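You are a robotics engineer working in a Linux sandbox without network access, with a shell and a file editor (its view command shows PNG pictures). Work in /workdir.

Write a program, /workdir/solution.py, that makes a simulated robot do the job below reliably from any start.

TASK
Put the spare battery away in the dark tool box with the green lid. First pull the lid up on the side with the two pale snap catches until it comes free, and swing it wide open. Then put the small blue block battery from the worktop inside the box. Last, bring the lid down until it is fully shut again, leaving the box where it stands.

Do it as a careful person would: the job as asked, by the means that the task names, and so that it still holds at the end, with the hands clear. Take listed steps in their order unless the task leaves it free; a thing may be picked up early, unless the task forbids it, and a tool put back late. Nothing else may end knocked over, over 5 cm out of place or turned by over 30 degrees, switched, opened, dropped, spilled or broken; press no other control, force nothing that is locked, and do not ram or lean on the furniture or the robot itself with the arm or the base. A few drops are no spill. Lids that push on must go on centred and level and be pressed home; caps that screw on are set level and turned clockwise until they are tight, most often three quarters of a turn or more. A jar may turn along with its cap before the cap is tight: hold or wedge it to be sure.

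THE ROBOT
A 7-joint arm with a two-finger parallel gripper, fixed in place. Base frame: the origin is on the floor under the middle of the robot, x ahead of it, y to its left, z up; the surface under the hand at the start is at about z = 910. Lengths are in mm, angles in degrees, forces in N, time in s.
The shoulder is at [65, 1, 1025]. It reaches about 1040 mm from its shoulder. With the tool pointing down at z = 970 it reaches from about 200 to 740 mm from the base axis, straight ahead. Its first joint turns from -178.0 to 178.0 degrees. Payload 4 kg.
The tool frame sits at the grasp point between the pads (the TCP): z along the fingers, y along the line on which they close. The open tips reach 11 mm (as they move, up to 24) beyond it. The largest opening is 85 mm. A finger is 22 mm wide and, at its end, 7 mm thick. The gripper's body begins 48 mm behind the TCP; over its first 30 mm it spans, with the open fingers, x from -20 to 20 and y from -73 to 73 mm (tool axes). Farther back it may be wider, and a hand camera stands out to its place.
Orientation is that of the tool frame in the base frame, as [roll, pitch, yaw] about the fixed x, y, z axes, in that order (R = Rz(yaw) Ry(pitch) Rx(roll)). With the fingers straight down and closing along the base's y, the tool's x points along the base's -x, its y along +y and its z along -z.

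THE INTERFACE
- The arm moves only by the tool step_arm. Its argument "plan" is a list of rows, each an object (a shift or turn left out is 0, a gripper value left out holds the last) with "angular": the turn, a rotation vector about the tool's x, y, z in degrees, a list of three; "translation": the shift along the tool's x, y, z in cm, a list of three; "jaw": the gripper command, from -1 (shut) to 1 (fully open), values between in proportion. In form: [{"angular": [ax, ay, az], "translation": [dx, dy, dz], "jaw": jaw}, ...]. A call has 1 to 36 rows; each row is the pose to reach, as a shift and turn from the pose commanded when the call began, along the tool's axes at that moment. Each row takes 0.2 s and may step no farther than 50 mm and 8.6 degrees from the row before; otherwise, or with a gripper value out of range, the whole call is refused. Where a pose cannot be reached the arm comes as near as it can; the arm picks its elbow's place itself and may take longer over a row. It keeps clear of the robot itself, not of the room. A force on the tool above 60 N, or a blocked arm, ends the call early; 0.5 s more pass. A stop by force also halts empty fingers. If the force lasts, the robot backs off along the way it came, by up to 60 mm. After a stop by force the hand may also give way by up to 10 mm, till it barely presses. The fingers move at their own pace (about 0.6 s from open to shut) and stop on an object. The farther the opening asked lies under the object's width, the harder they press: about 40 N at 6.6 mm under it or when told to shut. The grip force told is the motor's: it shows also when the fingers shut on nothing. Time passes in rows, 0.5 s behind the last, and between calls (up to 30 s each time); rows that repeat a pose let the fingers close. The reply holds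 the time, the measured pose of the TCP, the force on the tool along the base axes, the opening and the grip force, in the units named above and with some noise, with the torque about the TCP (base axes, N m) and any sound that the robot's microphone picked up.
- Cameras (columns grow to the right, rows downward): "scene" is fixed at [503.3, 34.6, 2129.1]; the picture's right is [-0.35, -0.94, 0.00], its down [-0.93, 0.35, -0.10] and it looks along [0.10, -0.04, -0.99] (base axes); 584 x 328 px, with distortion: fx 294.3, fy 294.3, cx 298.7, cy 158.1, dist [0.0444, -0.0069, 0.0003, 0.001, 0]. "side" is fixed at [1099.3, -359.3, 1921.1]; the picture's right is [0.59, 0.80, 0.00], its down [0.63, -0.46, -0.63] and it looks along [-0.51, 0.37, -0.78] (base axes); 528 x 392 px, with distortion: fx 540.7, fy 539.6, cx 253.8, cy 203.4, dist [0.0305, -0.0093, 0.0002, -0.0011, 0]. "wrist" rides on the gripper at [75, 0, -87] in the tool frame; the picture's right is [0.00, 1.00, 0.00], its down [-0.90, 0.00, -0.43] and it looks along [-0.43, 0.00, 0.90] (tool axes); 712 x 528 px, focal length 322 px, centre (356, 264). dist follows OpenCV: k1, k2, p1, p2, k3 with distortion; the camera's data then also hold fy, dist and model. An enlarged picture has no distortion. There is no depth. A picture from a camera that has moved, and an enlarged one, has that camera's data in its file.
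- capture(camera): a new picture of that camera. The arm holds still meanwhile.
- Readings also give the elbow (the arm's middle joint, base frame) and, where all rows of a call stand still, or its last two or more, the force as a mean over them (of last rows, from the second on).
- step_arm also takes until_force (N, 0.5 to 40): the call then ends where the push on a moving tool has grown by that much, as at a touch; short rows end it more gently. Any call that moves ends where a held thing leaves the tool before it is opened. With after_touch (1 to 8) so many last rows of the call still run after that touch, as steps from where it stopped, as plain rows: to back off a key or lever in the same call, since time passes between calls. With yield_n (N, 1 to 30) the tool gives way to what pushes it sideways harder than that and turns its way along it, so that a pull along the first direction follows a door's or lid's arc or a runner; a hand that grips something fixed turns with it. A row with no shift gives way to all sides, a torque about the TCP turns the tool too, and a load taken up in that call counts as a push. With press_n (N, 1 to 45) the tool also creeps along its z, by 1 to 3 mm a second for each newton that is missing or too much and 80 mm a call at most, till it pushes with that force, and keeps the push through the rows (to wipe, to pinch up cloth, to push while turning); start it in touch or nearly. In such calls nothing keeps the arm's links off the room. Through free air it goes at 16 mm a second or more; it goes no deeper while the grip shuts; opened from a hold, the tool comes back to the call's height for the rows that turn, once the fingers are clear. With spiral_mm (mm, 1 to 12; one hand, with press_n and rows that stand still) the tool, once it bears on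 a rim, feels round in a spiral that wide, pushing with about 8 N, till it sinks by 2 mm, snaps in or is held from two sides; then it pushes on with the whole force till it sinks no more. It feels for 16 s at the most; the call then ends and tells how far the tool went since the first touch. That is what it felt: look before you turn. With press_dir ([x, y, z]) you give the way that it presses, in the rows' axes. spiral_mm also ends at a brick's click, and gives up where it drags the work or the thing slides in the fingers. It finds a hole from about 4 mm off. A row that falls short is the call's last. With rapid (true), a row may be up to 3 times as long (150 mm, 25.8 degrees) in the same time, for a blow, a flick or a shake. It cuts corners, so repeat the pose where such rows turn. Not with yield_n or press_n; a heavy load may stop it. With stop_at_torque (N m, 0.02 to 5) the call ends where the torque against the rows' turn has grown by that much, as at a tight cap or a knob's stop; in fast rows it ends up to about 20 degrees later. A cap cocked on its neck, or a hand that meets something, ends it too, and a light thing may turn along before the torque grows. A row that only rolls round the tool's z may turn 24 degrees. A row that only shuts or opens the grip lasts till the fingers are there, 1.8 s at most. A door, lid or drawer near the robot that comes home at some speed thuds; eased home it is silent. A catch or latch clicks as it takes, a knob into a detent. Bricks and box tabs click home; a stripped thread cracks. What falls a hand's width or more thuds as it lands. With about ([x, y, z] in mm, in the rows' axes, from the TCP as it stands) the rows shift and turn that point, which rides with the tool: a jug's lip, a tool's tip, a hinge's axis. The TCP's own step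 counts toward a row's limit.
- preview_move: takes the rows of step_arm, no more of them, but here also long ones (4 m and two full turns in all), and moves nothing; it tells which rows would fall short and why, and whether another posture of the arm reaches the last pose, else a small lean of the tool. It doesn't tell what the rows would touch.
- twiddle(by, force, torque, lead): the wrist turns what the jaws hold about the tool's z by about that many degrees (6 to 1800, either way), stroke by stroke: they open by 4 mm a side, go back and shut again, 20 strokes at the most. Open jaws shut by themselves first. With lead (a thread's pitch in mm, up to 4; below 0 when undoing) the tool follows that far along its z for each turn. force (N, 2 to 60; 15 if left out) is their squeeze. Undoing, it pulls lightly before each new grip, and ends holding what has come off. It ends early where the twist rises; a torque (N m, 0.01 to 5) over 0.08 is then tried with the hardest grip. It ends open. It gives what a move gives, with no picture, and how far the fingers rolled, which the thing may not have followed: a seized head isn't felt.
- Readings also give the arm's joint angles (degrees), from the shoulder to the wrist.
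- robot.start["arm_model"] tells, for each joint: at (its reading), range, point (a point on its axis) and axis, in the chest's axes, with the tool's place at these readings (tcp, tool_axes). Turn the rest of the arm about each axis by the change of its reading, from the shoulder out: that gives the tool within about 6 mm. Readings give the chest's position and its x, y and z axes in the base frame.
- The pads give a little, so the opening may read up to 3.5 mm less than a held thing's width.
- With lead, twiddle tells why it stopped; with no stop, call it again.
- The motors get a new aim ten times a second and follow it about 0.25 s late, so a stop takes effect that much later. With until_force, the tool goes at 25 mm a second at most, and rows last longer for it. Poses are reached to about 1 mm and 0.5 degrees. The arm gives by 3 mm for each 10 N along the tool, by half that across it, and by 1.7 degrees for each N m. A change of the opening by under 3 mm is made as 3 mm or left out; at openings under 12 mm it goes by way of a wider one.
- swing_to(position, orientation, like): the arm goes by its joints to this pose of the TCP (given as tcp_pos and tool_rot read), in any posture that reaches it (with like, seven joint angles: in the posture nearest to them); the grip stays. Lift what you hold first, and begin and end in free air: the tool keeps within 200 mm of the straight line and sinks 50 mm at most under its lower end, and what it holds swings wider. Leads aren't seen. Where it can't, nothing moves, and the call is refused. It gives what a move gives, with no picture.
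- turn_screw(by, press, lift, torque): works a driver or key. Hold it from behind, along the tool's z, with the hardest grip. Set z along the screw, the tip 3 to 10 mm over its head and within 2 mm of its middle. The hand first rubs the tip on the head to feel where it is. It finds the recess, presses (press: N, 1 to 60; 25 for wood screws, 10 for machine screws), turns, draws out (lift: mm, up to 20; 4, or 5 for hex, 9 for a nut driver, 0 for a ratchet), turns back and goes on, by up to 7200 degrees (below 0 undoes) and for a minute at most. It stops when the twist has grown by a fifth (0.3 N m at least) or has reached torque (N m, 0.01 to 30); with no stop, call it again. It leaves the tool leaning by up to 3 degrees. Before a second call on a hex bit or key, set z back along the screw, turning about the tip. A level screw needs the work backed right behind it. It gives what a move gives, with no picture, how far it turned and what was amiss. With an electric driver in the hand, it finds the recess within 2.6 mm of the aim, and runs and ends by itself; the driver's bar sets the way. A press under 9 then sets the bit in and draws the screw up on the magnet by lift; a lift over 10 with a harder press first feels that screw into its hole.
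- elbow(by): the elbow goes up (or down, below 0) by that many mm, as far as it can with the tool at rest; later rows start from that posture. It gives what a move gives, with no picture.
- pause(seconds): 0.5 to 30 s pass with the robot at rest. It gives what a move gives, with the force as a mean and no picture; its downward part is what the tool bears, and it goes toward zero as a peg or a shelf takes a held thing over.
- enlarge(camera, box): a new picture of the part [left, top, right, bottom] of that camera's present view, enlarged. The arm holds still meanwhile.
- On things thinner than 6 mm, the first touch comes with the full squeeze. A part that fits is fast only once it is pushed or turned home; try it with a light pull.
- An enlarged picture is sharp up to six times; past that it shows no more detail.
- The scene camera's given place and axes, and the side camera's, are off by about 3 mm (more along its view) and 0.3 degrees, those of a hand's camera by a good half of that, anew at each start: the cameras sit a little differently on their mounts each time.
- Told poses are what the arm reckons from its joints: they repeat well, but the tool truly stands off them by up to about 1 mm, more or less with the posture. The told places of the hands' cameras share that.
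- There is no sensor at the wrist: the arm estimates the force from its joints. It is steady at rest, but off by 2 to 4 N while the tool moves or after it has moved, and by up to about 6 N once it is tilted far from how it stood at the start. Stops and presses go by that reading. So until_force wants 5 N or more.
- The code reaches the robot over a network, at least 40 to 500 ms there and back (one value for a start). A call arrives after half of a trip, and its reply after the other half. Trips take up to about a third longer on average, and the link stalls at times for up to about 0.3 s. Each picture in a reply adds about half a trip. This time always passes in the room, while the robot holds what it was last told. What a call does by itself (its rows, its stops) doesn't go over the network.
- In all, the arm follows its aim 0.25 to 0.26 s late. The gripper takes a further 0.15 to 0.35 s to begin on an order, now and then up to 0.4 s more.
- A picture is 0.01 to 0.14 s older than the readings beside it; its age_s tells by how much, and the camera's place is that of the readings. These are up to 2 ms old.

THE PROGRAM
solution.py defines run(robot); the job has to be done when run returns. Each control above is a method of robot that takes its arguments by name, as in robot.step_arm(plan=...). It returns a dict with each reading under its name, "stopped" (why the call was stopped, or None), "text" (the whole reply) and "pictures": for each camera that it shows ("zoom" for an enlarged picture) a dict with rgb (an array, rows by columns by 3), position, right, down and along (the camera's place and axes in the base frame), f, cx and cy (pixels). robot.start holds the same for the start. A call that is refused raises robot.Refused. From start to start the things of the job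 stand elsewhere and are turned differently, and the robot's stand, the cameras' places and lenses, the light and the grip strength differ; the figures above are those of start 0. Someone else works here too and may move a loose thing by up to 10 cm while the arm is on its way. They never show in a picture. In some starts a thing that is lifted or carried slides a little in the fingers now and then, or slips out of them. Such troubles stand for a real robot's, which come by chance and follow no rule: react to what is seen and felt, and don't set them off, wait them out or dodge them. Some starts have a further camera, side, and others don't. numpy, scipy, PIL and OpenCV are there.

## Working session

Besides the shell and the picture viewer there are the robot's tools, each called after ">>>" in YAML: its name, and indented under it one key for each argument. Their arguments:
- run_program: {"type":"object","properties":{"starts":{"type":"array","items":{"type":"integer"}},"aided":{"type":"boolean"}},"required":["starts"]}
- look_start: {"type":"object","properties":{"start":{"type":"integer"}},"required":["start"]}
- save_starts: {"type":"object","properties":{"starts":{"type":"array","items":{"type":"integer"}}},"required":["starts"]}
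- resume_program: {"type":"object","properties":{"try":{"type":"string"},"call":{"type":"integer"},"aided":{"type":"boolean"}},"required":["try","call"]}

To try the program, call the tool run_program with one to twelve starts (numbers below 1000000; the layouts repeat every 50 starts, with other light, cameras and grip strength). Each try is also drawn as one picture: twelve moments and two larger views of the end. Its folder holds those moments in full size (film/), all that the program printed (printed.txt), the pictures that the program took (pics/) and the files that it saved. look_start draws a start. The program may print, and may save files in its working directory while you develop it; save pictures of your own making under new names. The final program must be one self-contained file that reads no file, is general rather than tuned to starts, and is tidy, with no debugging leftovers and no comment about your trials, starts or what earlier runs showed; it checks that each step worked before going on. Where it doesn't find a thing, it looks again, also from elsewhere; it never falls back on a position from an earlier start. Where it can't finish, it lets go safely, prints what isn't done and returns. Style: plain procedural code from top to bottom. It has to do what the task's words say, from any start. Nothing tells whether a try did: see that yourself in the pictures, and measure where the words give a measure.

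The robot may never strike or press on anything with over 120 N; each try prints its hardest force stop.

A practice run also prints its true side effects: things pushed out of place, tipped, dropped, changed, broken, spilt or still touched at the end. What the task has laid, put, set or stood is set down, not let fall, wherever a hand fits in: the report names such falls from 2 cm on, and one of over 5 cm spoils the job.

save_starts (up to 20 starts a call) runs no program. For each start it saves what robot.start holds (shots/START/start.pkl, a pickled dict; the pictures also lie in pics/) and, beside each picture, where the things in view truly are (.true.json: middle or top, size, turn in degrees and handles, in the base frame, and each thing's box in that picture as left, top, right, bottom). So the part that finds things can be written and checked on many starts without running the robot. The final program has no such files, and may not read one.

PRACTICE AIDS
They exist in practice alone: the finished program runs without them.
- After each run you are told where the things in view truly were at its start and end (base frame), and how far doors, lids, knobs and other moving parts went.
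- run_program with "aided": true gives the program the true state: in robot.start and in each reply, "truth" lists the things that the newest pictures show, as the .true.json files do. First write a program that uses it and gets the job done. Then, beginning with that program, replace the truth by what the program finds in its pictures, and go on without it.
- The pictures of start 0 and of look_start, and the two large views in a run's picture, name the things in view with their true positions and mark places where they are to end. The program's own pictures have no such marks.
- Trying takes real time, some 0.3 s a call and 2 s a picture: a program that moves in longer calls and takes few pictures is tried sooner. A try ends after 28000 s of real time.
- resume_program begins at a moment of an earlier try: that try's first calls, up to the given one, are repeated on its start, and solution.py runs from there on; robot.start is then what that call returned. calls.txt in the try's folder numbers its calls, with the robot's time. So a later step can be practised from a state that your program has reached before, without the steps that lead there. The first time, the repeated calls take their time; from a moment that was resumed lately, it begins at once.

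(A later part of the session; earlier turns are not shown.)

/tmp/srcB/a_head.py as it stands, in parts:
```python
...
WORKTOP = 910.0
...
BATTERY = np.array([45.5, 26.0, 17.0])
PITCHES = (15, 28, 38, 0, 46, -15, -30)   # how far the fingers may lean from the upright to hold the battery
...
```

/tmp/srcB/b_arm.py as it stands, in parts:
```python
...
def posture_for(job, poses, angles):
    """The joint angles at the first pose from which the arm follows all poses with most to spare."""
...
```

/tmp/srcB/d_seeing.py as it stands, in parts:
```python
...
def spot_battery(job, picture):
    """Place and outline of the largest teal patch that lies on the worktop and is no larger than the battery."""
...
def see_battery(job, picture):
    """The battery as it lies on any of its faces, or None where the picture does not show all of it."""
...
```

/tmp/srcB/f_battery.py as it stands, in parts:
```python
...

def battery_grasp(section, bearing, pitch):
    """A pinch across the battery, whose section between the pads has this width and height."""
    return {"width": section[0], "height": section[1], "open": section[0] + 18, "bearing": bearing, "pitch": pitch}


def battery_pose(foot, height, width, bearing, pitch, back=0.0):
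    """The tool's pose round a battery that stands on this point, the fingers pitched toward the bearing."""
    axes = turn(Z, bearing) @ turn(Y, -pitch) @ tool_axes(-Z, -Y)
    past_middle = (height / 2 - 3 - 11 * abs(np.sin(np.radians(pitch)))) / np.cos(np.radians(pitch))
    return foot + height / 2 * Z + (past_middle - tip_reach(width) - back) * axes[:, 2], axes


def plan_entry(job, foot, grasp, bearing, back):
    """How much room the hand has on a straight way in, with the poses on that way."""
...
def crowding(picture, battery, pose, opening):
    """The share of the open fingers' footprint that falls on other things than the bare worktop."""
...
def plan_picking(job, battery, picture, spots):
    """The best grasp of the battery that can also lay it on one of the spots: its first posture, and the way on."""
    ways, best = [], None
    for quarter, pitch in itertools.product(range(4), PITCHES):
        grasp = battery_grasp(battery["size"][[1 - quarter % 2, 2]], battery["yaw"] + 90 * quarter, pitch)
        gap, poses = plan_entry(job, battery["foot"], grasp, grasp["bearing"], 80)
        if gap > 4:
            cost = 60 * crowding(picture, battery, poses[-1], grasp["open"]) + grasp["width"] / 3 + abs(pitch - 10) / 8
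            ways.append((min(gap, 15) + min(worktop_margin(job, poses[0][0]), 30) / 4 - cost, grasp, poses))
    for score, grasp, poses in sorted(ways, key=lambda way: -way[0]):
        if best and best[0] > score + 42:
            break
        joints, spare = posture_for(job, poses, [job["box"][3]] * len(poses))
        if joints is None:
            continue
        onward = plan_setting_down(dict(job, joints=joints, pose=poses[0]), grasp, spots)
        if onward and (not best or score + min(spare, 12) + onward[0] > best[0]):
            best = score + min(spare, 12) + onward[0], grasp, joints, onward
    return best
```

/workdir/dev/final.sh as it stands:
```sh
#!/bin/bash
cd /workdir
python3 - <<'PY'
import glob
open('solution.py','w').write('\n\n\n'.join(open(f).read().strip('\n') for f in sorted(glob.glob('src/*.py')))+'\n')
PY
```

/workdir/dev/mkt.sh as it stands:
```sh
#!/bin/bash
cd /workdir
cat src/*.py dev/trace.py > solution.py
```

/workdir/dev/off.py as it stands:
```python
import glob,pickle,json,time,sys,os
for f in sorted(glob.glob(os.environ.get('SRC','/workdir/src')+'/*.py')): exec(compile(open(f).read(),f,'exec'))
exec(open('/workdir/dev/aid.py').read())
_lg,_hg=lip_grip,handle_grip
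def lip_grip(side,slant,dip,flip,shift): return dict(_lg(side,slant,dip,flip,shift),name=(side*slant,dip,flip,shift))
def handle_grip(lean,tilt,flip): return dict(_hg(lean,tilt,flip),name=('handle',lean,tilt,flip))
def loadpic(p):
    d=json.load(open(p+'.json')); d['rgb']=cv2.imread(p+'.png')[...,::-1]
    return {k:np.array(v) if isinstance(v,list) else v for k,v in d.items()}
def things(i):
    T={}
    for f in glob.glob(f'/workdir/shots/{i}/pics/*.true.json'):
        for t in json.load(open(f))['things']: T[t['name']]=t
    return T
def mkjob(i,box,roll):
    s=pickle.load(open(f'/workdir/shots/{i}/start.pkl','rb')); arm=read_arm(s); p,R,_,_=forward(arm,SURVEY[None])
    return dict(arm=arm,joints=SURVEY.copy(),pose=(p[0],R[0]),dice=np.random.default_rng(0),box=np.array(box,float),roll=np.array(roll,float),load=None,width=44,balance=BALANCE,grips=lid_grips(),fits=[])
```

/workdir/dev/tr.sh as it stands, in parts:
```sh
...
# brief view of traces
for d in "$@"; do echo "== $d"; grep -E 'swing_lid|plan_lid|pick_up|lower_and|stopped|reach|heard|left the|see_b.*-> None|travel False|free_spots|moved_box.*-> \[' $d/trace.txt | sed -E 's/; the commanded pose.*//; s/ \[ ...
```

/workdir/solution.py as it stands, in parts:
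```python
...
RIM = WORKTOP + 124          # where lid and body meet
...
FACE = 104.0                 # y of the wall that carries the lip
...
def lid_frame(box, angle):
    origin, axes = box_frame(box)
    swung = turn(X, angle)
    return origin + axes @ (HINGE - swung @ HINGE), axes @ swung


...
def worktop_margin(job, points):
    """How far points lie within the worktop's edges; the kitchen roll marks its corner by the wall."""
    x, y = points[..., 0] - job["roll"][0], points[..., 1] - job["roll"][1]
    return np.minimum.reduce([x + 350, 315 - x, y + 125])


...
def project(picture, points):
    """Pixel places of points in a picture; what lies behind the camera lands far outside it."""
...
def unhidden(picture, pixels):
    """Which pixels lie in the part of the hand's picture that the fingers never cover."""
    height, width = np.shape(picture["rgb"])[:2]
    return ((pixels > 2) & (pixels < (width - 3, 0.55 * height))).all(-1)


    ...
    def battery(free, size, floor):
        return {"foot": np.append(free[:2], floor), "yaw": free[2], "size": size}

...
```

```bash
cd /workdir && sed -n '44,100p' runs/036_start175/calls.txt | awk '{printf "%s:%s:%s ",$1,$2,$4}'; echo; ls runs/036_start175/pics | grep png | tr '\n' ' '; cat > dev/q9.py <<'E'
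exec(open('/workdir/dev/bc.py').read().split('def one')[0])
job=mkjob(25,[767.2,-160,174.8,0],[772,-460])
foot=np.array([754,-9,WORKTOP])
for q,pitch in itertools.product(range(4),PITCHES):
    g=battery_grasp(BATTERY[[1-q%2,2]],155+90*q,pitch); gap,poses=plan_entry(job,foot,g,g['bearing'],80)
    if gap>-5: print(q,pitch,round(gap),posture_for(job,poses,[0]*7)[1])
for f in sorted(glob.glob('/workdir/runs/036_start175/pics/*wrist.png'))[6:]:
    pic=loadpic(f[:-4]); b=see_battery(job,pic); print(f[-14:],np.round(pic['position']),spot_battery(job,pic)[0],b and (b['foot'].round(),round(b['yaw']),b['size']))
E
python3 dev/q9.py
```

```text
44:90.3:step_arm 45:92.3:step_arm 46:94.5:step_arm 47:96.6:step_arm 48:98.0:pause 49:98.5:capture 50:101.0:swing_to 51:103.2:swing_to 52:104.7:pause 53:105.2:capture 54:109.0:swing_to 55:110.5:pause 56:111.0:capture 57:113.0:pause 58:113.4:capture 59:116.5:swing_to 60:118.0:pause 61:118.4:capture 62:123.0:swing_to 63:124.5:pause 64:125.1:capture 65:127.1:pause 66:127.7:capture 67:131.9:swing_to 68:133.4:pause 69:133.8:capture 70:137.9:swing_to 71:139.4:pause 72:139.9:capture 73:142.0:pause 74:142.4:capture 75:145.1:swing_to 76:146.6:pause 77:147.1:capture 78:150.3:swing_to 79:151.8:pause 80:152.3:capture 81:154.4:pause 82:154.9:capture 83:156.9:swing_to 84:158.4:pause 85:158.9:capture 86:162.2:step_arm 87:163.3:step_arm 88:166.1:swing_to 89:167.9:swing_to 90:169.8:swing_to 91:171.6:swing_to 
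000_scene.png 000_side.png 000_wrist.png 008_wrist.png 010_scene.png 016_wrist.png 023_wrist.png 031_wrist.png 034_wrist.png 037_scene.png 043_wrist.png 047_wrist.png 054_wrist.png 063_scene.png 068_wrist.png 072_wrist.png 074_scene.png 077_wrist.png 081_wrist.png 083_scene.png 086_wrist.png 090_wrist.png 092_scene.png 095_wrist.png 099_wrist.png 101_scene.png 104_wrist.png 0 -30 -4 20.0
1 28 6 0.0
1 38 11 0.0
1 46 6 0.0
2 38 0 20.0
2 46 4 20.0
3 -15 16 0.0
3 -30 16 0.0
/043_wrist.png [ 706.    9. 1172.] [698.5  10.1 920. ] (array([698.,  10., 910.]), 155, array([45.5, 26. , 17. ]))
/047_wrist.png [ 622.   52. 1324.] [697.5   9.9 920. ] (array([697.,  10., 910.]), -23, array([45.5, 26. , 17. ]))
/054_wrist.png [ 678.   20. 1121.] [699.2   9.5 920. ] (array([699.,  10., 910.]), 155, array([45.5, 26. , 17. ]))
/068_wrist.png [ 732.  -16. 1176.] [754.5  -8.2 920. ] (array([754.,  -8., 910.]), 156, array([45.5, 26. , 17. ]))
/072_wrist.png [ 676.   49. 1294.] [753.2  -8.5 920. ] (array([752.,  -8., 910.]), 154, array([45.5, 26. , 17. ]))
/077_wrist.png [ 747.  -20. 1155.] [754.4  -8.1 920. ] (array([754.,  -8., 910.]), 155, array([45.5, 26. , 17. ]))
/081_wrist.png [ 654.   70. 1334.] [752.7  -9.3 920. ] (array([752.,  -9., 910.]), 155, array([45.5, 26. , 17. ]))
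/086_wrist.png [ 739.  -22. 1169.] [754.8  -7.8 920. ] (array([754.,  -8., 910.]), 155, array([45.5, 26. , 17. ]))
/090_wrist.png [ 671.   30. 1304.] [753.5  -8.3 920. ] (array([753.,  -8., 910.]), 157, array([45.5, 26. , 17. ]))
/095_wrist.png [ 740.   -4. 1157.] [754.7  -8.6 920. ] (array([754.,  -8., 910.]), 155, array([45.5, 26. , 17. ]))
/099_wrist.png [ 673.   65. 1276.] [753.1  -8.3 920. ] (array([753.,  -8., 910.]), -26, array([45.5, 26. , 17. ]))
/104_wrist.png [ 751.    6. 1155.] [754.4  -9.1 920. ] (array([754.,  -8., 910.]), 155, array([45.5, 26. , 17. ]))
```

```bash
cd /workdir && python3 - <<'E'
p='src/f_battery.py'; s=open(p).read()
old=s[s.index('def battery_grasp'):s.index('def battery_pose')]
new='''def battery_grasp(section, bearing, pitch, skew=0):
    """A pinch across a section of the battery of this width and height; a skewed one turns it square as it shuts."""
    return {"width": section[0], "height": section[1], "open": section[0] + 18 + abs(skew) / 3,
            "bearing": bearing + skew, "pitch": pitch}


'''
s=s.replace(old,new)
old=s[s.index('    for quarter, pitch in itertools.product(range(4), PITCHES):'):s.index('    for score, grasp, poses in sorted(ways')]
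new='''    for quarter, pitch, skew in itertools.product(range(4), PITCHES, (0, 18, -18)):
        grasp = battery_grasp(battery["size"][[1 - quarter % 2, 2]], battery["yaw"] + 90 * quarter, pitch, skew)
        gap, poses = plan_entry(job, battery["foot"], grasp, grasp["bearing"], 80)
        if gap > 4:
            cost = grasp["width"] / 3 + abs(pitch - 10) / 8 + 3 * abs(skew)
            cost += 60 * crowding(picture, battery, poses[-1], grasp["open"])
            ways.append((min(gap, 15) + min(worktop_margin(job, poses[0][0]), 30) / 4 - cost, grasp, poses))
'''
s=s.replace(old,new); open(p,'w').write(s)
E
cat >> dev/q9.py <<'E'
pic=loadpic('/workdir/runs/036_start175/pics/068_wrist.png'); bat=see_battery(job,pic)
t=time.time(); print(plan_picking(job,bat,pic,np.array([[586,199,WORKTOP,0.]]))[:2],time.time()-t)
E
python3 dev/q9.py | tail -1; bash dev/mkt.sh; sed -i 's/PITCHES, (0, 18, -18))/PITCHES, (18, -18))/' solution.py
```

```text
/104_wrist.png [ 751.    6. 1155.] [754.4  -9.1 920. ] (array([754.,  -8., 910.]), 155, array([45.5, 26. , 17. ]))Traceback (most recent call last):
  File "/workdir/dev/q9.py", line 9, in <module>
    pic=loadpic('/workdir/runs/036_start175/pics/068_wrist.png'); bat=see_battery(job,pic)
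  File "<string>", line 8, in loadpic
FileNotFoundError: [Errno 2] No such file or directory: '/workdir/runs/036_start175/pics/068_wrist.png.json'
```

>>> run_program:
  starts: [225,213]
  aided: true

```text
start 225: the program ran to its end; ended at 349 s after 175 calls; force stops 0; side effects: none; picture: runs/038_start225/film.png
truly, at the start (base frame, mm): tool box lid middle [766.0, -161.0, 1077.0], turned to -0.0 degrees (shut 0.0, open 105.0); new battery middle [699.0, 10.0, 918.0], turned 155.0 degrees; tool box middle [766.0, -160.0, 971.0], turned -5.0 degrees; utensil drawer middle [665.0, -296.0, 800.0], slid to 0.0 (shut 0.0, open 430.0)
truly, at the end (base frame, mm): tool box lid middle [766.0, -161.0, 1077.0], turned to -0.0 degrees (shut 0.0, open 105.0); new battery middle [687.0, -167.0, 922.0], turned 145.0 degrees; tool box middle [766.0, -160.0, 971.0], turned -5.0 degrees
truly, parts that move: tool box lid turns from 0 (shut) to 105 (open) degrees: -0 at the start, -0 to 105 on the way, -0 at the end; utensil drawer slides from 0 (shut) to 430 (open) mm: 0 at the start, 0 to 0 on the way, 0 at the end; front side wall socket switch turns from 0 (shut) to 16 (open) degrees: 16 at the start, 16 to 16 on the way, 16 at the end; back side wall socket switch turns from 0 (shut) to 16 (open) degrees: 16 at the start, 16 to 16 on the way, 16 at the end; microwave start button slides from 0 (shut) to 2 (open) mm: -0 at the start, -0 to -0 on the way, -0 at the end; microwave time dial turns from 0 (shut) to 300 (open) degrees: 0 at the start, 0 to 0 on the way, 0 at the end; microwave door turns from 0 (shut) to 95 (open) degrees: 0 at the start, 0 to 0 on the way, 0 at the end
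The battery slipped out of the fingers.
Done: the battery is in the tool box and the lid is shut.

start 213: the program ran to its end; ended at 198 s after 116 calls; force stops 0; side effects: none; picture: runs/038_start213/film.png
truly, at the start (base frame, mm): tool box lid middle [707.0, -199.0, 1077.0], turned to -0.0 degrees (shut 0.0, open 105.0); new battery middle [571.0, -29.0, 918.0], turned -51.0 degrees; tool box middle [707.0, -200.0, 971.0], turned -176.0 degrees; roasting trivet middle [745.0, 150.0, 922.0], turned -90.0 degrees; utensil drawer middle [615.0, -346.0, 800.0], slid to 0.0 (shut 0.0, open 430.0)
truly, at the end (base frame, mm): tool box lid middle [707.0, -196.0, 1077.0], turned to -0.0 degrees (shut 0.0, open 105.0); new battery middle [653.0, -215.0, 922.0], turned -41.0 degrees; tool box middle [707.0, -197.0, 971.0], turned -176.0 degrees
truly, parts that move: tool box lid turns from 0 (shut) to 105 (open) degrees: -0 at the start, -0 to 105 on the way, -0 at the end; utensil drawer slides from 0 (shut) to 430 (open) mm: 0 at the start, 0 to 0 on the way, 0 at the end; cutlery drawer slides from 0 (shut) to 430 (open) mm: 0 at the start, 0 to 0 on the way, 0 at the end; microwave door turns from 0 (shut) to 95 (open) degrees: 0 at the start, 0 to 0 on the way, 0 at the end; front side wall socket switch turns from 0 (shut) to 16 (open) degrees: 16 at the start, 16 to 16 on the way, 16 at the end; back side wall socket switch turns from 0 (shut) to 16 (open) degrees: 16 at the start, 16 to 16 on the way, 16 at the end; microwave time dial turns from 0 (shut) to 300 (open) degrees: 0 at the start, 0 to 0 on the way, 0 at the end; microwave start button slides from 0 (shut) to 2 (open) mm: -0 at the start, -0 to -0 on the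 way, -0 at the end
Done: the battery is in the tool box and the lid is shut.
```

```bash
cd /workdir && bash dev/final.sh; for s in 225 213; do echo == $s; grep -B4 -E '^pick_up|^lower_and' runs/038_start$s/trace.txt | grep -E 'pick_up|lower_and| 93[0-9]\.[0-9]\] w|see_battery' | sed -E 's/box \[.* bat/bat/; s/stopped in row ([0-9]+): the held thing left.*/SLIP r\1/; s/ +/ /g' | cut -c1-110 | head -20; grep plan_picking runs/038_start$s/trace.txt | sed -E 's/.*-> \(([-0-9.]+) (\{[^}]*\}).*/\2/' | grep -v None; done
```

```text
== 225
 see_battery ( <pic>) -> {foot=[699.9 9.4 910. ] yaw=153.3 size=[45.5 26. 17. ]} [0.1s] 
 . t 89.8 [696.0, 13.2, 938.9] w 26.1 F [0.3, 1.4, -1.3] 
pick_up -> False [0.2s] bat [[704.0, 9.0, 918.0], 129.0, 0]
 see_battery ( <pic>) -> {foot=[704.6 6.4 910. ] yaw=128.1 size=[45.5 26. 17. ]} [0.1s] 
 . t 133.9 [702.6, 11.6, 938.5] w 26.1 F [-0.5, 3.0, -0.9] 
pick_up -> True [0.2s] bat [[704.0, 8.0, 962.0], 111.0, 0]
 . t 146.6 [578.8, 190.3, 938.5] w 26.1 F [-0.8, 1.0, 1.3] stopped in row 15: the force on the tool changed by
lower_and_release -> True [0.0s] bat [[581.0, 188.0, 918.0], 130.0, 0]
 see_battery ( <pic>) -> {foot=[580.1 185.4 910. ] yaw=129.4 size=[45.5 26. 17. ]} [0.1s] 
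 . t 253.4 [574.8, 187.8, 938.6] w 26.1 F [-0.3, 0.8, 0.0] 
pick_up -> True [0.2s] bat [[580.0, 185.0, 962.0], 147.0, 1]
lower_and_release -> True [0.0s] bat [[687.0, -166.0, 922.0], 145.0, 0]
{width=26.0 height=17.0 open=50.0 bearing=136.4 pitch=-15}
{width=26.0 height=17.0 open=50.0 bearing=111.4 pitch=-15}
{width=26.0 height=17.0 open=50.0 bearing=327.4 pitch=15}
{width=26.0 height=17.0 open=50.0 bearing=327.6 pitch=15}
== 213
 see_battery ( <pic>) -> {foot=[570.7 -24.9 910. ] yaw=128.7 size=[45.5 26. 17. ]} [0.1s] 
 . t 108.7 [566.0, -22.0, 939.4] w 26.4 F [-0.3, 0.1, 1.8] 
pick_up -> True [0.2s] bat [[572.0, -26.0, 962.0], -32.0, 1]
lower_and_release -> True [0.0s] bat [[653.0, -217.0, 922.0], -41.0, 0]
{width=26.0 height=17.0 open=50.0 bearing=-32.9 pitch=15}
{width=26.0 height=17.0 open=50.0 bearing=327.2 pitch=15}
```

```bash
cd /workdir && sed -i "s/068_wrist.png'); bat/068_wrist'); bat/" dev/q9.py && python3 dev/q9.py | tail -1; bash dev/final.sh; awk 'length>120{print FILENAME": "FNR}' solution.py; grep -c _wrap solution.py
```

```text
(np.float64(-0.16175721254194286), {'width': np.float64(26.0), 'height': np.float64(17.0), 'open': np.float64(50.0), 'bearing': np.float64(317.555318236572), 'pitch': 28}) 1.137073040008545
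0
```

>>> run_program:
  starts: [185,186,187,188,189,275,302,310,312,320]
  aided: false

```text
start 185: the program ran to its end; ended at 317 s after 151 calls; force stops 0; side effects: none; picture: runs/039_start185/film.png
truly, at the start (base frame, mm): tool box lid middle [774.0, -240.0, 1077.0], turned to -0.0 degrees (shut 0.0, open 105.0); new battery middle [632.0, -21.0, 918.0], turned 143.0 degrees; tool box middle [774.0, -241.0, 971.0], turned -159.0 degrees; roasting trivet middle [795.0, 150.0, 922.0], turned -90.0 degrees; cutlery drawer middle [665.0, 229.0, 800.0], slid to 0.0 (shut 0.0, open 430.0)
truly, at the end (base frame, mm): tool box lid middle [775.0, -242.0, 1077.0], turned to -0.0 degrees (shut 0.0, open 105.0); new battery middle [695.0, -289.0, 922.0], turned 156.0 degrees; tool box middle [776.0, -243.0, 971.0], turned -160.0 degrees
truly, parts that move: tool box lid turns from 0 (shut) to 105 (open) degrees: -0 at the start, -0 to 105 on the way, -0 at the end; cutlery drawer slides from 0 (shut) to 430 (open) mm: 0 at the start, 0 to 0 on the way, 0 at the end; microwave door turns from 0 (shut) to 95 (open) degrees: 0 at the start, 0 to 0 on the way, 0 at the end; microwave time dial turns from 0 (shut) to 300 (open) degrees: 0 at the start, 0 to 0 on the way, 0 at the end; microwave stop button slides from 0 (shut) to 2 (open) mm: -0 at the start, -0 to -0 on the way, -0 at the end; microwave start button slides from 0 (shut) to 2 (open) mm: -0 at the start, -0 to -0 on the way, -0 at the end; front side wall socket switch turns from 0 (shut) to 16 (open) degrees: 16 at the start, 16 to 16 on the way, 16 at the end; back side wall socket switch turns from 0 (shut) to 16 (open) degrees: 16 at the start, 16 to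 16 on the way, 16 at the end
Done: the battery is in the tool box and the lid is shut.

start 186: the program ran to its end; ended at 293 s after 137 calls; force stops 0; side effects: none; picture: runs/039_start186/film.png
truly, at the start (base frame, mm): tool box lid middle [607.0, -145.0, 1077.0], turned to -0.0 degrees (shut 0.0, open 105.0); new battery middle [463.0, 186.0, 918.0], turned -149.0 degrees; tool box middle [608.0, -144.0, 971.0], turned -42.0 degrees
truly, at the end (base frame, mm): tool box lid middle [608.0, -144.0, 1077.0], turned to -0.0 degrees (shut 0.0, open 105.0); new battery middle [612.0, -168.0, 922.0], turned -147.0 degrees; tool box middle [609.0, -144.0, 971.0], turned -42.0 degrees
truly, parts that move: tool box lid turns from 0 (shut) to 105 (open) degrees: -0 at the start, -0 to 105 on the way, -0 at the end; cutlery drawer slides from 0 (shut) to 430 (open) mm: 0 at the start, 0 to 0 on the way, 0 at the end; microwave door turns from 0 (shut) to 95 (open) degrees: 0 at the start, 0 to 0 on the way, 0 at the end; pepper mill head turns from 0 (shut) to 360 (open) degrees: -0 at the start, -0 to -0 on the way, -0 at the end; microwave time dial turns from 0 (shut) to 300 (open) degrees: 0 at the start, 0 to 0 on the way, 0 at the end
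Done: the battery is in the tool box and the lid is shut.

start 187: the program ran to its end; ended at 289 s after 145 calls; force stops 0; side effects: none; picture: runs/039_start187/film.png
truly, at the start (base frame, mm): tool box lid middle [829.0, -124.0, 1077.0], turned to -0.0 degrees (shut 0.0, open 105.0); new battery middle [524.0, 226.0, 918.0], turned -76.0 degrees; tool box middle [829.0, -125.0, 971.0], turned -166.0 degrees
truly, at the end (base frame, mm): tool box lid middle [825.0, -126.0, 1077.0], turned to -0.0 degrees (shut 0.0, open 105.0); new battery middle [786.0, -137.0, 922.0], turned -167.0 degrees; tool box middle [825.0, -127.0, 971.0], turned -166.0 degrees
truly, parts that move: tool box lid turns from 0 (shut) to 105 (open) degrees: -0 at the start, -0 to 105 on the way, -0 at the end; microwave door turns from 0 (shut) to 95 (open) degrees: 0 at the start, 0 to 0 on the way, 0 at the end; microwave stop button slides from 0 (shut) to 2 (open) mm: -0 at the start, -0 to -0 on the way, -0 at the end; microwave time dial turns from 0 (shut) to 300 (open) degrees: 0 at the start, 0 to 0 on the way, 0 at the end; microwave start button slides from 0 (shut) to 2 (open) mm: -0 at the start, -0 to -0 on the way, -0 at the end; pepper mill head turns from 0 (shut) to 360 (open) degrees: -0 at the start, -0 to -0 on the way, -0 at the end
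Done: the battery is in the tool box and the lid is shut.

start 188: the program ran to its end; ended at 219 s after 119 calls; force stops 0; side effects: none; picture: runs/039_start188/film.png
truly, at the start (base frame, mm): tool box lid middle [595.0, -211.0, 1077.0], turned to -0.0 degrees (shut 0.0, open 105.0); new battery middle [596.0, 50.0, 918.0], turned 125.0 degrees; tool box middle [595.0, -210.0, 971.0], turned 6.0 degrees; roasting trivet middle [745.0, 200.0, 922.0], turned -90.0 degrees
truly, at the end (base frame, mm): tool box lid middle [598.0, -208.0, 1077.0], turned to -0.0 degrees (shut 0.0, open 105.0); new battery middle [596.0, -219.0, 922.0], turned 156.0 degrees; tool box middle [598.0, -207.0, 971.0], turned 6.0 degrees
truly, parts that move: tool box lid turns from 0 (shut) to 105 (open) degrees: -0 at the start, -0 to 105 on the way, -0 at the end; front side wall socket switch turns from 0 (shut) to 16 (open) degrees: 16 at the start, 16 to 16 on the way, 16 at the end; back side wall socket switch turns from 0 (shut) to 16 (open) degrees: 16 at the start, 16 to 16 on the way, 16 at the end; cutlery drawer slides from 0 (shut) to 430 (open) mm: 0 at the start, 0 to 0 on the way, 0 at the end
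Done: the battery is in the tool box and the lid is shut.

start 189: the program ran to its end; ended at 229 s after 103 calls; force stops 0; side effects: none; picture: runs/039_start189/film.png
truly, at the start (base frame, mm): tool box lid middle [789.0, -191.0, 1077.0], turned to -0.0 degrees (shut 0.0, open 105.0); new battery middle [524.0, 58.0, 918.0], turned 101.0 degrees; tool box middle [789.0, -192.0, 971.0], turned 174.0 degrees; roasting trivet middle [745.0, 200.0, 922.0], turned -90.0 degrees
truly, at the end (base frame, mm): tool box lid middle [789.0, -187.0, 1077.0], turned to -0.0 degrees (shut 0.0, open 105.0); new battery middle [698.0, -188.0, 922.0], turned 129.0 degrees; tool box middle [789.0, -188.0, 971.0], turned 174.0 degrees
truly, parts that move: tool box lid turns from 0 (shut) to 105 (open) degrees: -0 at the start, -0 to 105 on the way, -0 at the end; microwave time dial turns from 0 (shut) to 300 (open) degrees: 0 at the start, 0 to 0 on the way, 0 at the end; microwave stop button slides from 0 (shut) to 2 (open) mm: -0 at the start, -0 to -0 on the way, -0 at the end; microwave door turns from 0 (shut) to 95 (open) degrees: 0 at the start, 0 to 0 on the way, 0 at the end; microwave start button slides from 0 (shut) to 2 (open) mm: -0 at the start, -0 to -0 on the way, -0 at the end; pepper mill head turns from 0 (shut) to 360 (open) degrees: -0 at the start, -0 to -0 on the way, -0 at the end
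Done: the battery is in the tool box and the lid is shut.

start 275: the program ran to its end; ended at 253 s after 135 calls; force stops 0; side effects: none; picture: runs/039_start275/film.png
truly, at the start (base frame, mm): tool box lid middle [766.0, -161.0, 1077.0], turned to -0.0 degrees (shut 0.0, open 105.0); new battery middle [699.0, 10.0, 918.0], turned 155.0 degrees; tool box middle [766.0, -160.0, 971.0], turned -5.0 degrees; utensil drawer middle [665.0, -296.0, 800.0], slid to 0.0 (shut 0.0, open 430.0)
truly, at the end (base frame, mm): tool box lid middle [766.0, -160.0, 1077.0], turned to -0.0 degrees (shut 0.0, open 105.0); new battery middle [689.0, -149.0, 922.0], turned 175.0 degrees; tool box middle [766.0, -159.0, 971.0], turned -5.0 degrees
truly, parts that move: tool box lid turns from 0 (shut) to 105 (open) degrees: -0 at the start, -0 to 105 on the way, -0 at the end; utensil drawer slides from 0 (shut) to 430 (open) mm: 0 at the start, 0 to 0 on the way, 0 at the end; front side wall socket switch turns from 0 (shut) to 16 (open) degrees: 16 at the start, 16 to 16 on the way, 16 at the end; back side wall socket switch turns from 0 (shut) to 16 (open) degrees: 16 at the start, 16 to 16 on the way, 16 at the end; microwave time dial turns from 0 (shut) to 300 (open) degrees: 0 at the start, 0 to 0 on the way, 0 at the end; microwave start button slides from 0 (shut) to 2 (open) mm: -0 at the start, -0 to -0 on the way, -0 at the end; microwave stop button slides from 0 (shut) to 2 (open) mm: -0 at the start, -0 to -0 on the way, -0 at the end; microwave door turns from 0 (shut) to 95 (open) degrees: 0 at the start, 0 to 0 on the way, 0 at the end
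Done: the battery is in the tool box and the lid is shut.

start 302: the program ran to its end; ended at 263 s after 140 calls; force stops 0; side effects: none; picture: runs/039_start302/film.png
truly, at the start (base frame, mm): tool box lid middle [680.0, -107.0, 1077.0], turned to -0.0 degrees (shut 0.0, open 105.0); new battery middle [571.0, 108.0, 918.0], turned 63.0 degrees; tool box middle [680.0, -106.0, 971.0], turned 5.0 degrees; utensil drawer middle [565.0, -246.0, 800.0], slid to 0.0 (shut 0.0, open 430.0)
truly, at the end (base frame, mm): tool box lid middle [683.0, -106.0, 1077.0], turned to -0.0 degrees (shut 0.0, open 105.0); new battery middle [695.0, -117.0, 922.0], turned 81.0 degrees; tool box middle [683.0, -105.0, 971.0], turned 5.0 degrees
truly, parts that move: tool box lid turns from 0 (shut) to 105 (open) degrees: -0 at the start, -0 to 105 on the way, -0 at the end; utensil drawer slides from 0 (shut) to 430 (open) mm: 0 at the start, 0 to 0 on the way, 0 at the end; microwave door turns from 0 (shut) to 95 (open) degrees: 0 at the start, 0 to 0 on the way, 0 at the end; microwave stop button slides from 0 (shut) to 2 (open) mm: -0 at the start, -0 to -0 on the way, -0 at the end; microwave time dial turns from 0 (shut) to 300 (open) degrees: 0 at the start, 0 to 0 on the way, 0 at the end; pepper mill head turns from 0 (shut) to 360 (open) degrees: -0 at the start, -0 to -0 on the way, -0 at the end; microwave start button slides from 0 (shut) to 2 (open) mm: -0 at the start, -0 to -0 on the way, -0 at the end; back side wall socket switch turns from 0 (shut) to 16 (open) degrees: 16 at the start, 16 to 16 on the way, 16 at the end
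Done: the battery is in the tool box and the lid is shut.

start 310: the program ran to its end; ended at 373 s after 176 calls; force stops 0; side effects: none; picture: runs/039_start310/film.png
truly, at the start (base frame, mm): tool box lid middle [490.0, -167.0, 1077.0], turned to -0.0 degrees (shut 0.0, open 105.0); new battery middle [413.0, 267.0, 918.0], turned 6.0 degrees; tool box middle [491.0, -167.0, 971.0], turned -85.0 degrees; utensil drawer middle [615.0, -296.0, 800.0], slid to 0.0 (shut 0.0, open 430.0); roasting trivet middle [745.0, 200.0, 922.0], turned -90.0 degrees
truly, at the end (base frame, mm): tool box lid middle [492.0, -167.0, 1077.0], turned to -0.0 degrees (shut 0.0, open 105.0); new battery middle [475.0, -170.0, 922.0], turned 50.0 degrees; tool box middle [493.0, -167.0, 971.0], turned -85.0 degrees
truly, parts that move: tool box lid turns from 0 (shut) to 105 (open) degrees: -0 at the start, -0 to 105 on the way, -0 at the end; utensil drawer slides from 0 (shut) to 430 (open) mm: 0 at the start, 0 to 0 on the way, 0 at the end; cutlery drawer slides from 0 (shut) to 430 (open) mm: 0 at the start, 0 to 0 on the way, 0 at the end; microwave time dial turns from 0 (shut) to 300 (open) degrees: 0 at the start, 0 to 0 on the way, 0 at the end; plate drawer slides from 0 (shut) to 430 (open) mm: 0 at the start, 0 to 0 on the way, 0 at the end; oven temperature dial turns from 0 (shut) to 260 (open) degrees: 0 at the start, 0 to 0 on the way, 0 at the end; tea towel drawer slides from 0 (shut) to 430 (open) mm: 0 at the start, 0 to 0 on the way, 0 at the end; microwave door turns from 0 (shut) to 95 (open) degrees: 0 at the start, 0 to 0 on the way, 0 at the end
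Done: the battery is in the tool box and the lid is shut.

start 312: the program ran to its end; ended at 429 s after 242 calls; force stops 0; side effects: none; picture: runs/039_start312/film.png
truly, at the start (base frame, mm): tool box lid middle [529.0, -41.0, 1077.0], turned to -0.0 degrees (shut 0.0, open 105.0); new battery middle [537.0, 124.0, 918.0], turned -152.0 degrees; tool box middle [529.0, -40.0, 971.0], turned 5.0 degrees
truly, at the end (base frame, mm): tool box lid middle [530.0, -41.0, 1077.0], turned to -0.0 degrees (shut 0.0, open 105.0); new battery middle [500.0, -61.0, 922.0], turned -130.0 degrees; tool box middle [530.0, -40.0, 971.0], turned 5.0 degrees
truly, parts that move: tool box lid turns from 0 (shut) to 105 (open) degrees: -0 at the start, -0 to 105 on the way, -0 at the end; cutlery drawer slides from 0 (shut) to 430 (open) mm: 0 at the start, 0 to 0 on the way, 0 at the end; utensil drawer slides from 0 (shut) to 430 (open) mm: 0 at the start, 0 to 0 on the way, 0 at the end; plate drawer slides from 0 (shut) to 430 (open) mm: 0 at the start, 0 to 0 on the way, 0 at the end; microwave door turns from 0 (shut) to 95 (open) degrees: 0 at the start, 0 to 0 on the way, 0 at the end; tea towel drawer slides from 0 (shut) to 430 (open) mm: 0 at the start, 0 to 0 on the way, 0 at the end
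The battery slipped out of the fingers.
Done: the battery is in the tool box and the lid is shut.

start 320: the program ran to its end; ended at 230 s after 114 calls; force stops 0; side effects: none; picture: runs/039_start320/film.png
truly, at the start (base frame, mm): tool box lid middle [683.0, -123.0, 1077.0], turned to -0.0 degrees (shut 0.0, open 105.0); new battery middle [408.0, 166.0, 918.0], turned -18.0 degrees; tool box middle [682.0, -122.0, 971.0], turned 31.0 degrees
truly, at the end (base frame, mm): tool box lid middle [683.0, -120.0, 1077.0], turned to -0.0 degrees (shut 0.0, open 105.0); new battery middle [655.0, -134.0, 922.0], turned -150.0 degrees; tool box middle [683.0, -119.0, 971.0], turned 30.0 degrees
truly, parts that move: tool box lid turns from 0 (shut) to 105 (open) degrees: -0 at the start, -0 to 105 on the way, -0 at the end; microwave door turns from 0 (shut) to 95 (open) degrees: 0 at the start, 0 to 0 on the way, 0 at the end; microwave time dial turns from 0 (shut) to 300 (open) degrees: 0 at the start, 0 to 0 on the way, 0 at the end; microwave stop button slides from 0 (shut) to 2 (open) mm: -0 at the start, -0 to -0 on the way, -0 at the end; microwave start button slides from 0 (shut) to 2 (open) mm: -0 at the start, -0 to -0 on the way, -0 at the end; cutlery drawer slides from 0 (shut) to 430 (open) mm: 0 at the start, 0 to 0 on the way, 0 at the end
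Done: the battery is in the tool box and the lid is shut.
```

>>> run_program:
  starts: [40,41,42,43,44,45,46,47,48,49]
  aided: false

```text
start 40: the program ran to its end; ended at 310 s after 136 calls; force stops 0; side effects: none; picture: runs/040_start40/film.png
truly, at the start (base frame, mm): tool box lid middle [514.0, -135.0, 1077.0], turned to -0.0 degrees (shut 0.0, open 105.0); new battery middle [420.0, 268.0, 918.0], turned -2.0 degrees; tool box middle [513.0, -135.0, 971.0], turned 78.0 degrees; roasting trivet middle [695.0, 200.0, 922.0], turned -90.0 degrees
truly, at the end (base frame, mm): tool box lid middle [512.0, -135.0, 1077.0], turned to -0.0 degrees (shut 0.0, open 105.0); new battery middle [514.0, -127.0, 922.0], turned 78.0 degrees; tool box middle [511.0, -135.0, 971.0], turned 78.0 degrees
truly, parts that move: tool box lid turns from 0 (shut) to 105 (open) degrees: -0 at the start, -0 to 105 on the way, -0 at the end; cutlery drawer slides from 0 (shut) to 430 (open) mm: 0 at the start, 0 to 0 on the way, 0 at the end
The lip could not be used, so the lid was moved by its carrying handle.
The lip could not be used, so the lid was moved by its carrying handle.
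Done: the battery is in the tool box and the lid is shut.

start 41: the program ran to its end; ended at 356 s after 172 calls; force stops 0; side effects: none; picture: runs/040_start41/film.png
truly, at the start (base frame, mm): tool box lid middle [647.0, -84.0, 1077.0], turned to -0.0 degrees (shut 0.0, open 105.0); new battery middle [578.0, 177.0, 918.0], turned -168.0 degrees; tool box middle [647.0, -83.0, 971.0], turned -1.0 degrees
truly, at the end (base frame, mm): tool box lid middle [647.0, -83.0, 1077.0], turned to -0.0 degrees (shut 0.0, open 105.0); new battery middle [645.0, -81.0, 922.0], turned 179.0 degrees; tool box middle [647.0, -82.0, 971.0], turned -1.0 degrees
truly, parts that move: tool box lid turns from 0 (shut) to 105 (open) degrees: -0 at the start, -0 to 105 on the way, -0 at the end; microwave door turns from 0 (shut) to 95 (open) degrees: 0 at the start, 0 to 0 on the way, 0 at the end; front side wall socket switch turns from 0 (shut) to 16 (open) degrees: 16 at the start, 16 to 16 on the way, 16 at the end; back side wall socket switch turns from 0 (shut) to 16 (open) degrees: 16 at the start, 16 to 16 on the way, 16 at the end; cutlery drawer slides from 0 (shut) to 430 (open) mm: 0 at the start, 0 to 0 on the way, 0 at the end; hob front right knob turns from 0 (shut) to 160 (open) degrees: 0 at the start, 0 to 0 on the way, 0 at the end
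Done: the battery is in the tool box and the lid is shut.

start 42: the program ran to its end; ended at 333 s after 157 calls; force stops 0; side effects: none; picture: runs/040_start42/film.png
truly, at the start (base frame, mm): tool box lid middle [671.0, -195.0, 1077.0], turned to -0.0 degrees (shut 0.0, open 105.0); new battery middle [537.0, 225.0, 918.0], turned -70.0 degrees; tool box middle [671.0, -194.0, 971.0], turned -15.0 degrees; roasting trivet middle [795.0, 150.0, 922.0], turned -90.0 degrees
truly, at the end (base frame, mm): tool box lid middle [671.0, -196.0, 1077.0], turned to -0.0 degrees (shut 0.0, open 105.0); new battery middle [660.0, -179.0, 922.0], turned -165.0 degrees; tool box middle [671.0, -195.0, 971.0], turned -15.0 degrees
truly, parts that move: tool box lid turns from 0 (shut) to 105 (open) degrees: -0 at the start, -0 to 105 on the way, -0 at the end; cutlery drawer slides from 0 (shut) to 430 (open) mm: 0 at the start, 0 to 0 on the way, 0 at the end; microwave door turns from 0 (shut) to 95 (open) degrees: 0 at the start, 0 to 0 on the way, 0 at the end; pepper mill head turns from 0 (shut) to 360 (open) degrees: -0 at the start, -0 to -0 on the way, -0 at the end; microwave time dial turns from 0 (shut) to 300 (open) degrees: 0 at the start, 0 to 0 on the way, 0 at the end; utensil drawer slides from 0 (shut) to 430 (open) mm: 0 at the start, 0 to 0 on the way, 0 at the end; plate drawer slides from 0 (shut) to 430 (open) mm: 0 at the start, 0 to 0 on the way, 0 at the end; tea towel drawer slides from 0 (shut) to 430 (open) mm: 0 at the start, 0 to 0 on the way, 0 at the end
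The battery slipped out of the fingers.
Done: the battery is in the tool box and the lid is shut.

start 43: the program ran to its end; ended at 261 s after 117 calls; force stops 0; side effects: none; picture: runs/040_start43/film.png
truly, at the start (base frame, mm): tool box lid middle [693.0, -183.0, 1077.0], turned to -0.0 degrees (shut 0.0, open 105.0); new battery middle [455.0, 186.0, 918.0], turned 43.0 degrees; tool box middle [693.0, -182.0, 971.0], turned 25.0 degrees; roasting trivet middle [745.0, 150.0, 922.0], turned -90.0 degrees
truly, at the end (base frame, mm): tool box lid middle [700.0, -182.0, 1077.0], turned to -0.0 degrees (shut 0.0, open 105.0); new battery middle [648.0, -210.0, 922.0], turned 25.0 degrees; tool box middle [699.0, -181.0, 971.0], turned 25.0 degrees
truly, parts that move: tool box lid turns from 0 (shut) to 105 (open) degrees: -0 at the start, -0 to 105 on the way, -0 at the end; microwave door turns from 0 (shut) to 95 (open) degrees: 0 at the start, 0 to 0 on the way, 0 at the end; microwave stop button slides from 0 (shut) to 2 (open) mm: -0 at the start, -0 to -0 on the way, -0 at the end; microwave time dial turns from 0 (shut) to 300 (open) degrees: 0 at the start, 0 to 0 on the way, 0 at the end; pepper mill head turns from 0 (shut) to 360 (open) degrees: -0 at the start, -0 to -0 on the way, -0 at the end; microwave start button slides from 0 (shut) to 2 (open) mm: -0 at the start, -0 to -0 on the way, -0 at the end; front side wall socket switch turns from 0 (shut) to 16 (open) degrees: 16 at the start, 16 to 16 on the way, 16 at the end; cutlery drawer slides from 0 (shut) to 430 (open) mm: 0 at the start, 0 to 0 on the way, 0 at the end
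Done: the battery is in the tool box and the lid is shut.

start 44: the program ran to its end; ended at 480 s after 273 calls; force stops 0; side effects: none; picture: runs/040_start44/film.png
truly, at the start (base frame, mm): tool box lid middle [591.0, -76.0, 1077.0], turned to -0.0 degrees (shut 0.0, open 105.0); new battery middle [494.0, 181.0, 918.0], turned 71.0 degrees; tool box middle [591.0, -75.0, 971.0], turned 1.0 degrees
truly, at the end (base frame, mm): tool box lid middle [589.0, -65.0, 1077.0], turned to -0.0 degrees (shut 0.0, open 105.0); new battery middle [470.0, -76.0, 922.0], turned 29.0 degrees; tool box middle [589.0, -64.0, 971.0], turned -1.0 degrees
truly, parts that move: tool box lid turns from 0 (shut) to 105 (open) degrees: -0 at the start, -0 to 105 on the way, -0 at the end; cutlery drawer slides from 0 (shut) to 430 (open) mm: 0 at the start, 0 to 0 on the way, 0 at the end; microwave door turns from 0 (shut) to 95 (open) degrees: 0 at the start, 0 to 0 on the way, 0 at the end; microwave time dial turns from 0 (shut) to 300 (open) degrees: 0 at the start, 0 to 0 on the way, 0 at the end; microwave stop button slides from 0 (shut) to 2 (open) mm: -0 at the start, -0 to -0 on the way, -0 at the end; microwave start button slides from 0 (shut) to 2 (open) mm: -0 at the start, -0 to -0 on the way, -0 at the end; utensil drawer slides from 0 (shut) to 430 (open) mm: 0 at the start, 0 to 0 on the way, 0 at the end; plate drawer slides from 0 (shut) to 430 (open) mm: 0 at the start, 0 to 0 on the way, 0 at the end
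Done: the battery is in the tool box and the lid is shut.

start 45: the program ran to its end; ended at 280 s after 131 calls; force stops 0; side effects: none; picture: runs/040_start45/film.png
truly, at the start (base frame, mm): tool box lid middle [606.0, -242.0, 1077.0], turned to -0.0 degrees (shut 0.0, open 105.0); new battery middle [566.0, -41.0, 918.0], turned -25.0 degrees; tool box middle [606.0, -241.0, 971.0], turned 17.0 degrees; roasting trivet middle [745.0, 150.0, 922.0], turned -90.0 degrees; wire trivet middle [720.0, 400.0, 921.0], turned -90.0 degrees
truly, at the end (base frame, mm): tool box lid middle [610.0, -238.0, 1077.0], turned to -0.0 degrees (shut 0.0, open 105.0); new battery middle [630.0, -249.0, 922.0], turned 2.0 degrees; tool box middle [609.0, -237.0, 971.0], turned 17.0 degrees
truly, parts that move: tool box lid turns from 0 (shut) to 105 (open) degrees: -0 at the start, -0 to 105 on the way, -0 at the end; front side wall socket switch turns from 0 (shut) to 16 (open) degrees: 16 at the start, 16 to 16 on the way, 16 at the end; back side wall socket switch turns from 0 (shut) to 16 (open) degrees: 16 at the start, 16 to 16 on the way, 16 at the end; cutlery drawer slides from 0 (shut) to 430 (open) mm: 0 at the start, 0 to 0 on the way, 0 at the end
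Done: the battery is in the tool box and the lid is shut.

start 46: the program ran to its end; ended at 327 s after 159 calls; force stops 0; side effects: none; picture: runs/040_start46/film.png
truly, at the start (base frame, mm): tool box lid middle [635.0, -102.0, 1077.0], turned to -0.0 degrees (shut 0.0, open 105.0); new battery middle [497.0, 292.0, 918.0], turned -64.0 degrees; tool box middle [635.0, -101.0, 971.0], turned -2.0 degrees
truly, at the end (base frame, mm): tool box lid middle [635.0, -102.0, 1077.0], turned to -0.0 degrees (shut 0.0, open 105.0); new battery middle [639.0, -100.0, 922.0], turned -2.0 degrees; tool box middle [635.0, -101.0, 971.0], turned -2.0 degrees
truly, parts that move: tool box lid turns from 0 (shut) to 105 (open) degrees: -0 at the start, -0 to 105 on the way, -0 at the end; microwave start button slides from 0 (shut) to 2 (open) mm: -0 at the start, -0 to -0 on the way, -0 at the end; microwave stop button slides from 0 (shut) to 2 (open) mm: -0 at the start, -0 to -0 on the way, -0 at the end; hob front right knob turns from 0 (shut) to 160 (open) degrees: 0 at the start, 0 to 0 on the way, 0 at the end; microwave door turns from 0 (shut) to 95 (open) degrees: 0 at the start, 0 to 0 on the way, 0 at the end
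Done: the battery is in the tool box and the lid is shut.

start 47: the program ran to its end; ended at 253 s after 116 calls; force stops 0; side effects: none; picture: runs/040_start47/film.png
truly, at the start (base frame, mm): tool box lid middle [772.0, -138.0, 1077.0], turned to -0.0 degrees (shut 0.0, open 105.0); new battery middle [480.0, 248.0, 918.0], turned -127.0 degrees; tool box middle [771.0, -137.0, 971.0], turned 32.0 degrees
truly, at the end (base frame, mm): tool box lid middle [769.0, -137.0, 1077.0], turned to -0.0 degrees (shut 0.0, open 105.0); new battery middle [707.0, -174.0, 922.0], turned -148.0 degrees; tool box middle [768.0, -136.0, 971.0], turned 32.0 degrees
truly, parts that move: tool box lid turns from 0 (shut) to 105 (open) degrees: -0 at the start, -0 to 105 on the way, -0 at the end; microwave door turns from 0 (shut) to 95 (open) degrees: 0 at the start, 0 to 0 on the way, 0 at the end; microwave time dial turns from 0 (shut) to 300 (open) degrees: 0 at the start, 0 to 0 on the way, 0 at the end; microwave stop button slides from 0 (shut) to 2 (open) mm: -0 at the start, -0 to -0 on the way, -0 at the end; pepper mill head turns from 0 (shut) to 360 (open) degrees: -0 at the start, -0 to -0 on the way, -0 at the end
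The lip could not be used, so the lid was moved by its carrying handle.
The lip could not be used, so the lid was moved by its carrying handle.
Done: the battery is in the tool box and the lid is shut.

start 48: the program ran to its end; ended at 197 s after 111 calls; force stops 0; side effects: none; picture: runs/040_start48/film.png
truly, at the start (base frame, mm): tool box lid middle [615.0, -161.0, 1077.0], turned to -0.0 degrees (shut 0.0, open 105.0); new battery middle [394.0, 31.0, 918.0], turned 101.0 degrees; tool box middle [615.0, -162.0, 971.0], turned 176.0 degrees; roasting trivet middle [745.0, 150.0, 922.0], turned -90.0 degrees; utensil drawer middle [615.0, -346.0, 800.0], slid to 0.0 (shut 0.0, open 430.0)
truly, at the end (base frame, mm): tool box lid middle [615.0, -162.0, 1077.0], turned to -0.0 degrees (shut 0.0, open 105.0); new battery middle [611.0, -191.0, 922.0], turned -139.0 degrees; tool box middle [615.0, -163.0, 971.0], turned 175.0 degrees
truly, parts that move: tool box lid turns from 0 (shut) to 105 (open) degrees: -0 at the start, -0 to 105 on the way, -0 at the end; utensil drawer slides from 0 (shut) to 430 (open) mm: 0 at the start, 0 to 0 on the way, 0 at the end; cutlery drawer slides from 0 (shut) to 430 (open) mm: 0 at the start, 0 to 0 on the way, 0 at the end; microwave door turns from 0 (shut) to 95 (open) degrees: 0 at the start, 0 to 0 on the way, 0 at the end; front side wall socket switch turns from 0 (shut) to 16 (open) degrees: 16 at the start, 16 to 16 on the way, 16 at the end; back side wall socket switch turns from 0 (shut) to 16 (open) degrees: 16 at the start, 16 to 16 on the way, 16 at the end; tea towel drawer slides from 0 (shut) to 430 (open) mm: 0 at the start, 0 to 0 on the way, 0 at the end
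Done: the battery is in the tool box and the lid is shut.

start 49: the program ran to its end; ended at 280 s after 141 calls; force stops 0; side effects: none; picture: runs/040_start49/film.png
truly, at the start (base frame, mm): tool box lid middle [719.0, -160.0, 1077.0], turned to -0.0 degrees (shut 0.0, open 105.0); new battery middle [501.0, 30.0, 918.0], turned -151.0 degrees; tool box middle [719.0, -161.0, 971.0], turned 166.0 degrees; roasting trivet middle [745.0, 200.0, 922.0], turned -90.0 degrees
truly, at the end (base frame, mm): tool box lid middle [719.0, -161.0, 1077.0], turned to -0.0 degrees (shut 0.0, open 105.0); new battery middle [716.0, -164.0, 922.0], turned 166.0 degrees; tool box middle [719.0, -162.0, 971.0], turned 166.0 degrees
truly, parts that move: tool box lid turns from 0 (shut) to 105 (open) degrees: -0 at the start, -0 to 105 on the way, -0 at the end; front side wall socket switch turns from 0 (shut) to 16 (open) degrees: 16 at the start, 16 to 16 on the way, 16 at the end; back side wall socket switch turns from 0 (shut) to 16 (open) degrees: 16 at the start, 16 to 16 on the way, 16 at the end; microwave door turns from 0 (shut) to 95 (open) degrees: 0 at the start, 0 to 0 on the way, 0 at the end
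The battery slipped out of the fingers.
Done: the battery is in the tool box and the lid is shut.
```

```bash
cd /workdir && cp -r src src_v3 && cp solution.py solution_v3.py.bak && python3 - <<'E'
import pickle,cv2,numpy as np,glob
exec(open('/workdir/dev/off.py').read())
out={0:[],1:[]}
for d in sorted(glob.glob('runs/02[4-9]_start*'))+sorted(glob.glob('runs/03*')):
    try: L=pickle.load(open(d+'/out.pkl','rb'))
    except Exception: continue
    for k,e in enumerate(L):
        if e['camera']!='wrist' or e['box'] is None or k<6: continue
        b=e['box']; pic=e['pic']; o,a=lid_frame(b,b[3])
        for end in (1,-1):
            c=o+a@(120*end,FACE+4,RIM); eye=(np.array(pic['position'])-c)@a; px=project(pic,c[None])[0]
            if eye[1]>0.35*np.linalg.norm(eye) and unhidden(pic,px[None]).all() and 60<px[0]<650 and px[1]>50: out[int(b[3]>0)].append((np.linalg.norm(eye),d,k,pic,px,b,eye))
rows=[]
for key in (0,1):
    ims=[]
    for r,d,k,pic,px,b,eye in sorted(out[key],key=lambda x:x[0])[:4]:
        print(key,round(r),d,k,eye.round()); h=int(60*322/r); x,y=px.astype(int)
        im=cv2.getRectSubPix(np.asarray(pic['rgb']),(2*h,2*h),(float(x),float(y))); ims.append(cv2.resize(im,(260,260),interpolation=cv2.INTER_CUBIC))
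    rows.append(np.hstack(ims))
sc=[cv2.resize(cv2.imread(f'runs/040_start{s}/pics/000_scene.png'),(520,292))[...,::-1] for s in (40,47)]
cv2.imwrite('dev/a.png',np.vstack(rows+[np.hstack(sc)])[...,::-1])
E
```

```text
0 367 runs/024_start3 7 [-98. 161. 315.]
0 370 runs/025_start21 6 [111. 173. 308.]
0 389 runs/038_start213 15 [ 27. 155. 356.]
0 438 runs/025_start23 18 [-107.  207.  371.]
1 203 runs/025_start3 11 [ -33.  172. -103.]
1 209 runs/026_start70 10 [  61.  173. -100.]
1 210 runs/035_start164 10 [  35.  145. -148.]
1 224 runs/025_start20 13 [157. 148. -60.]
```

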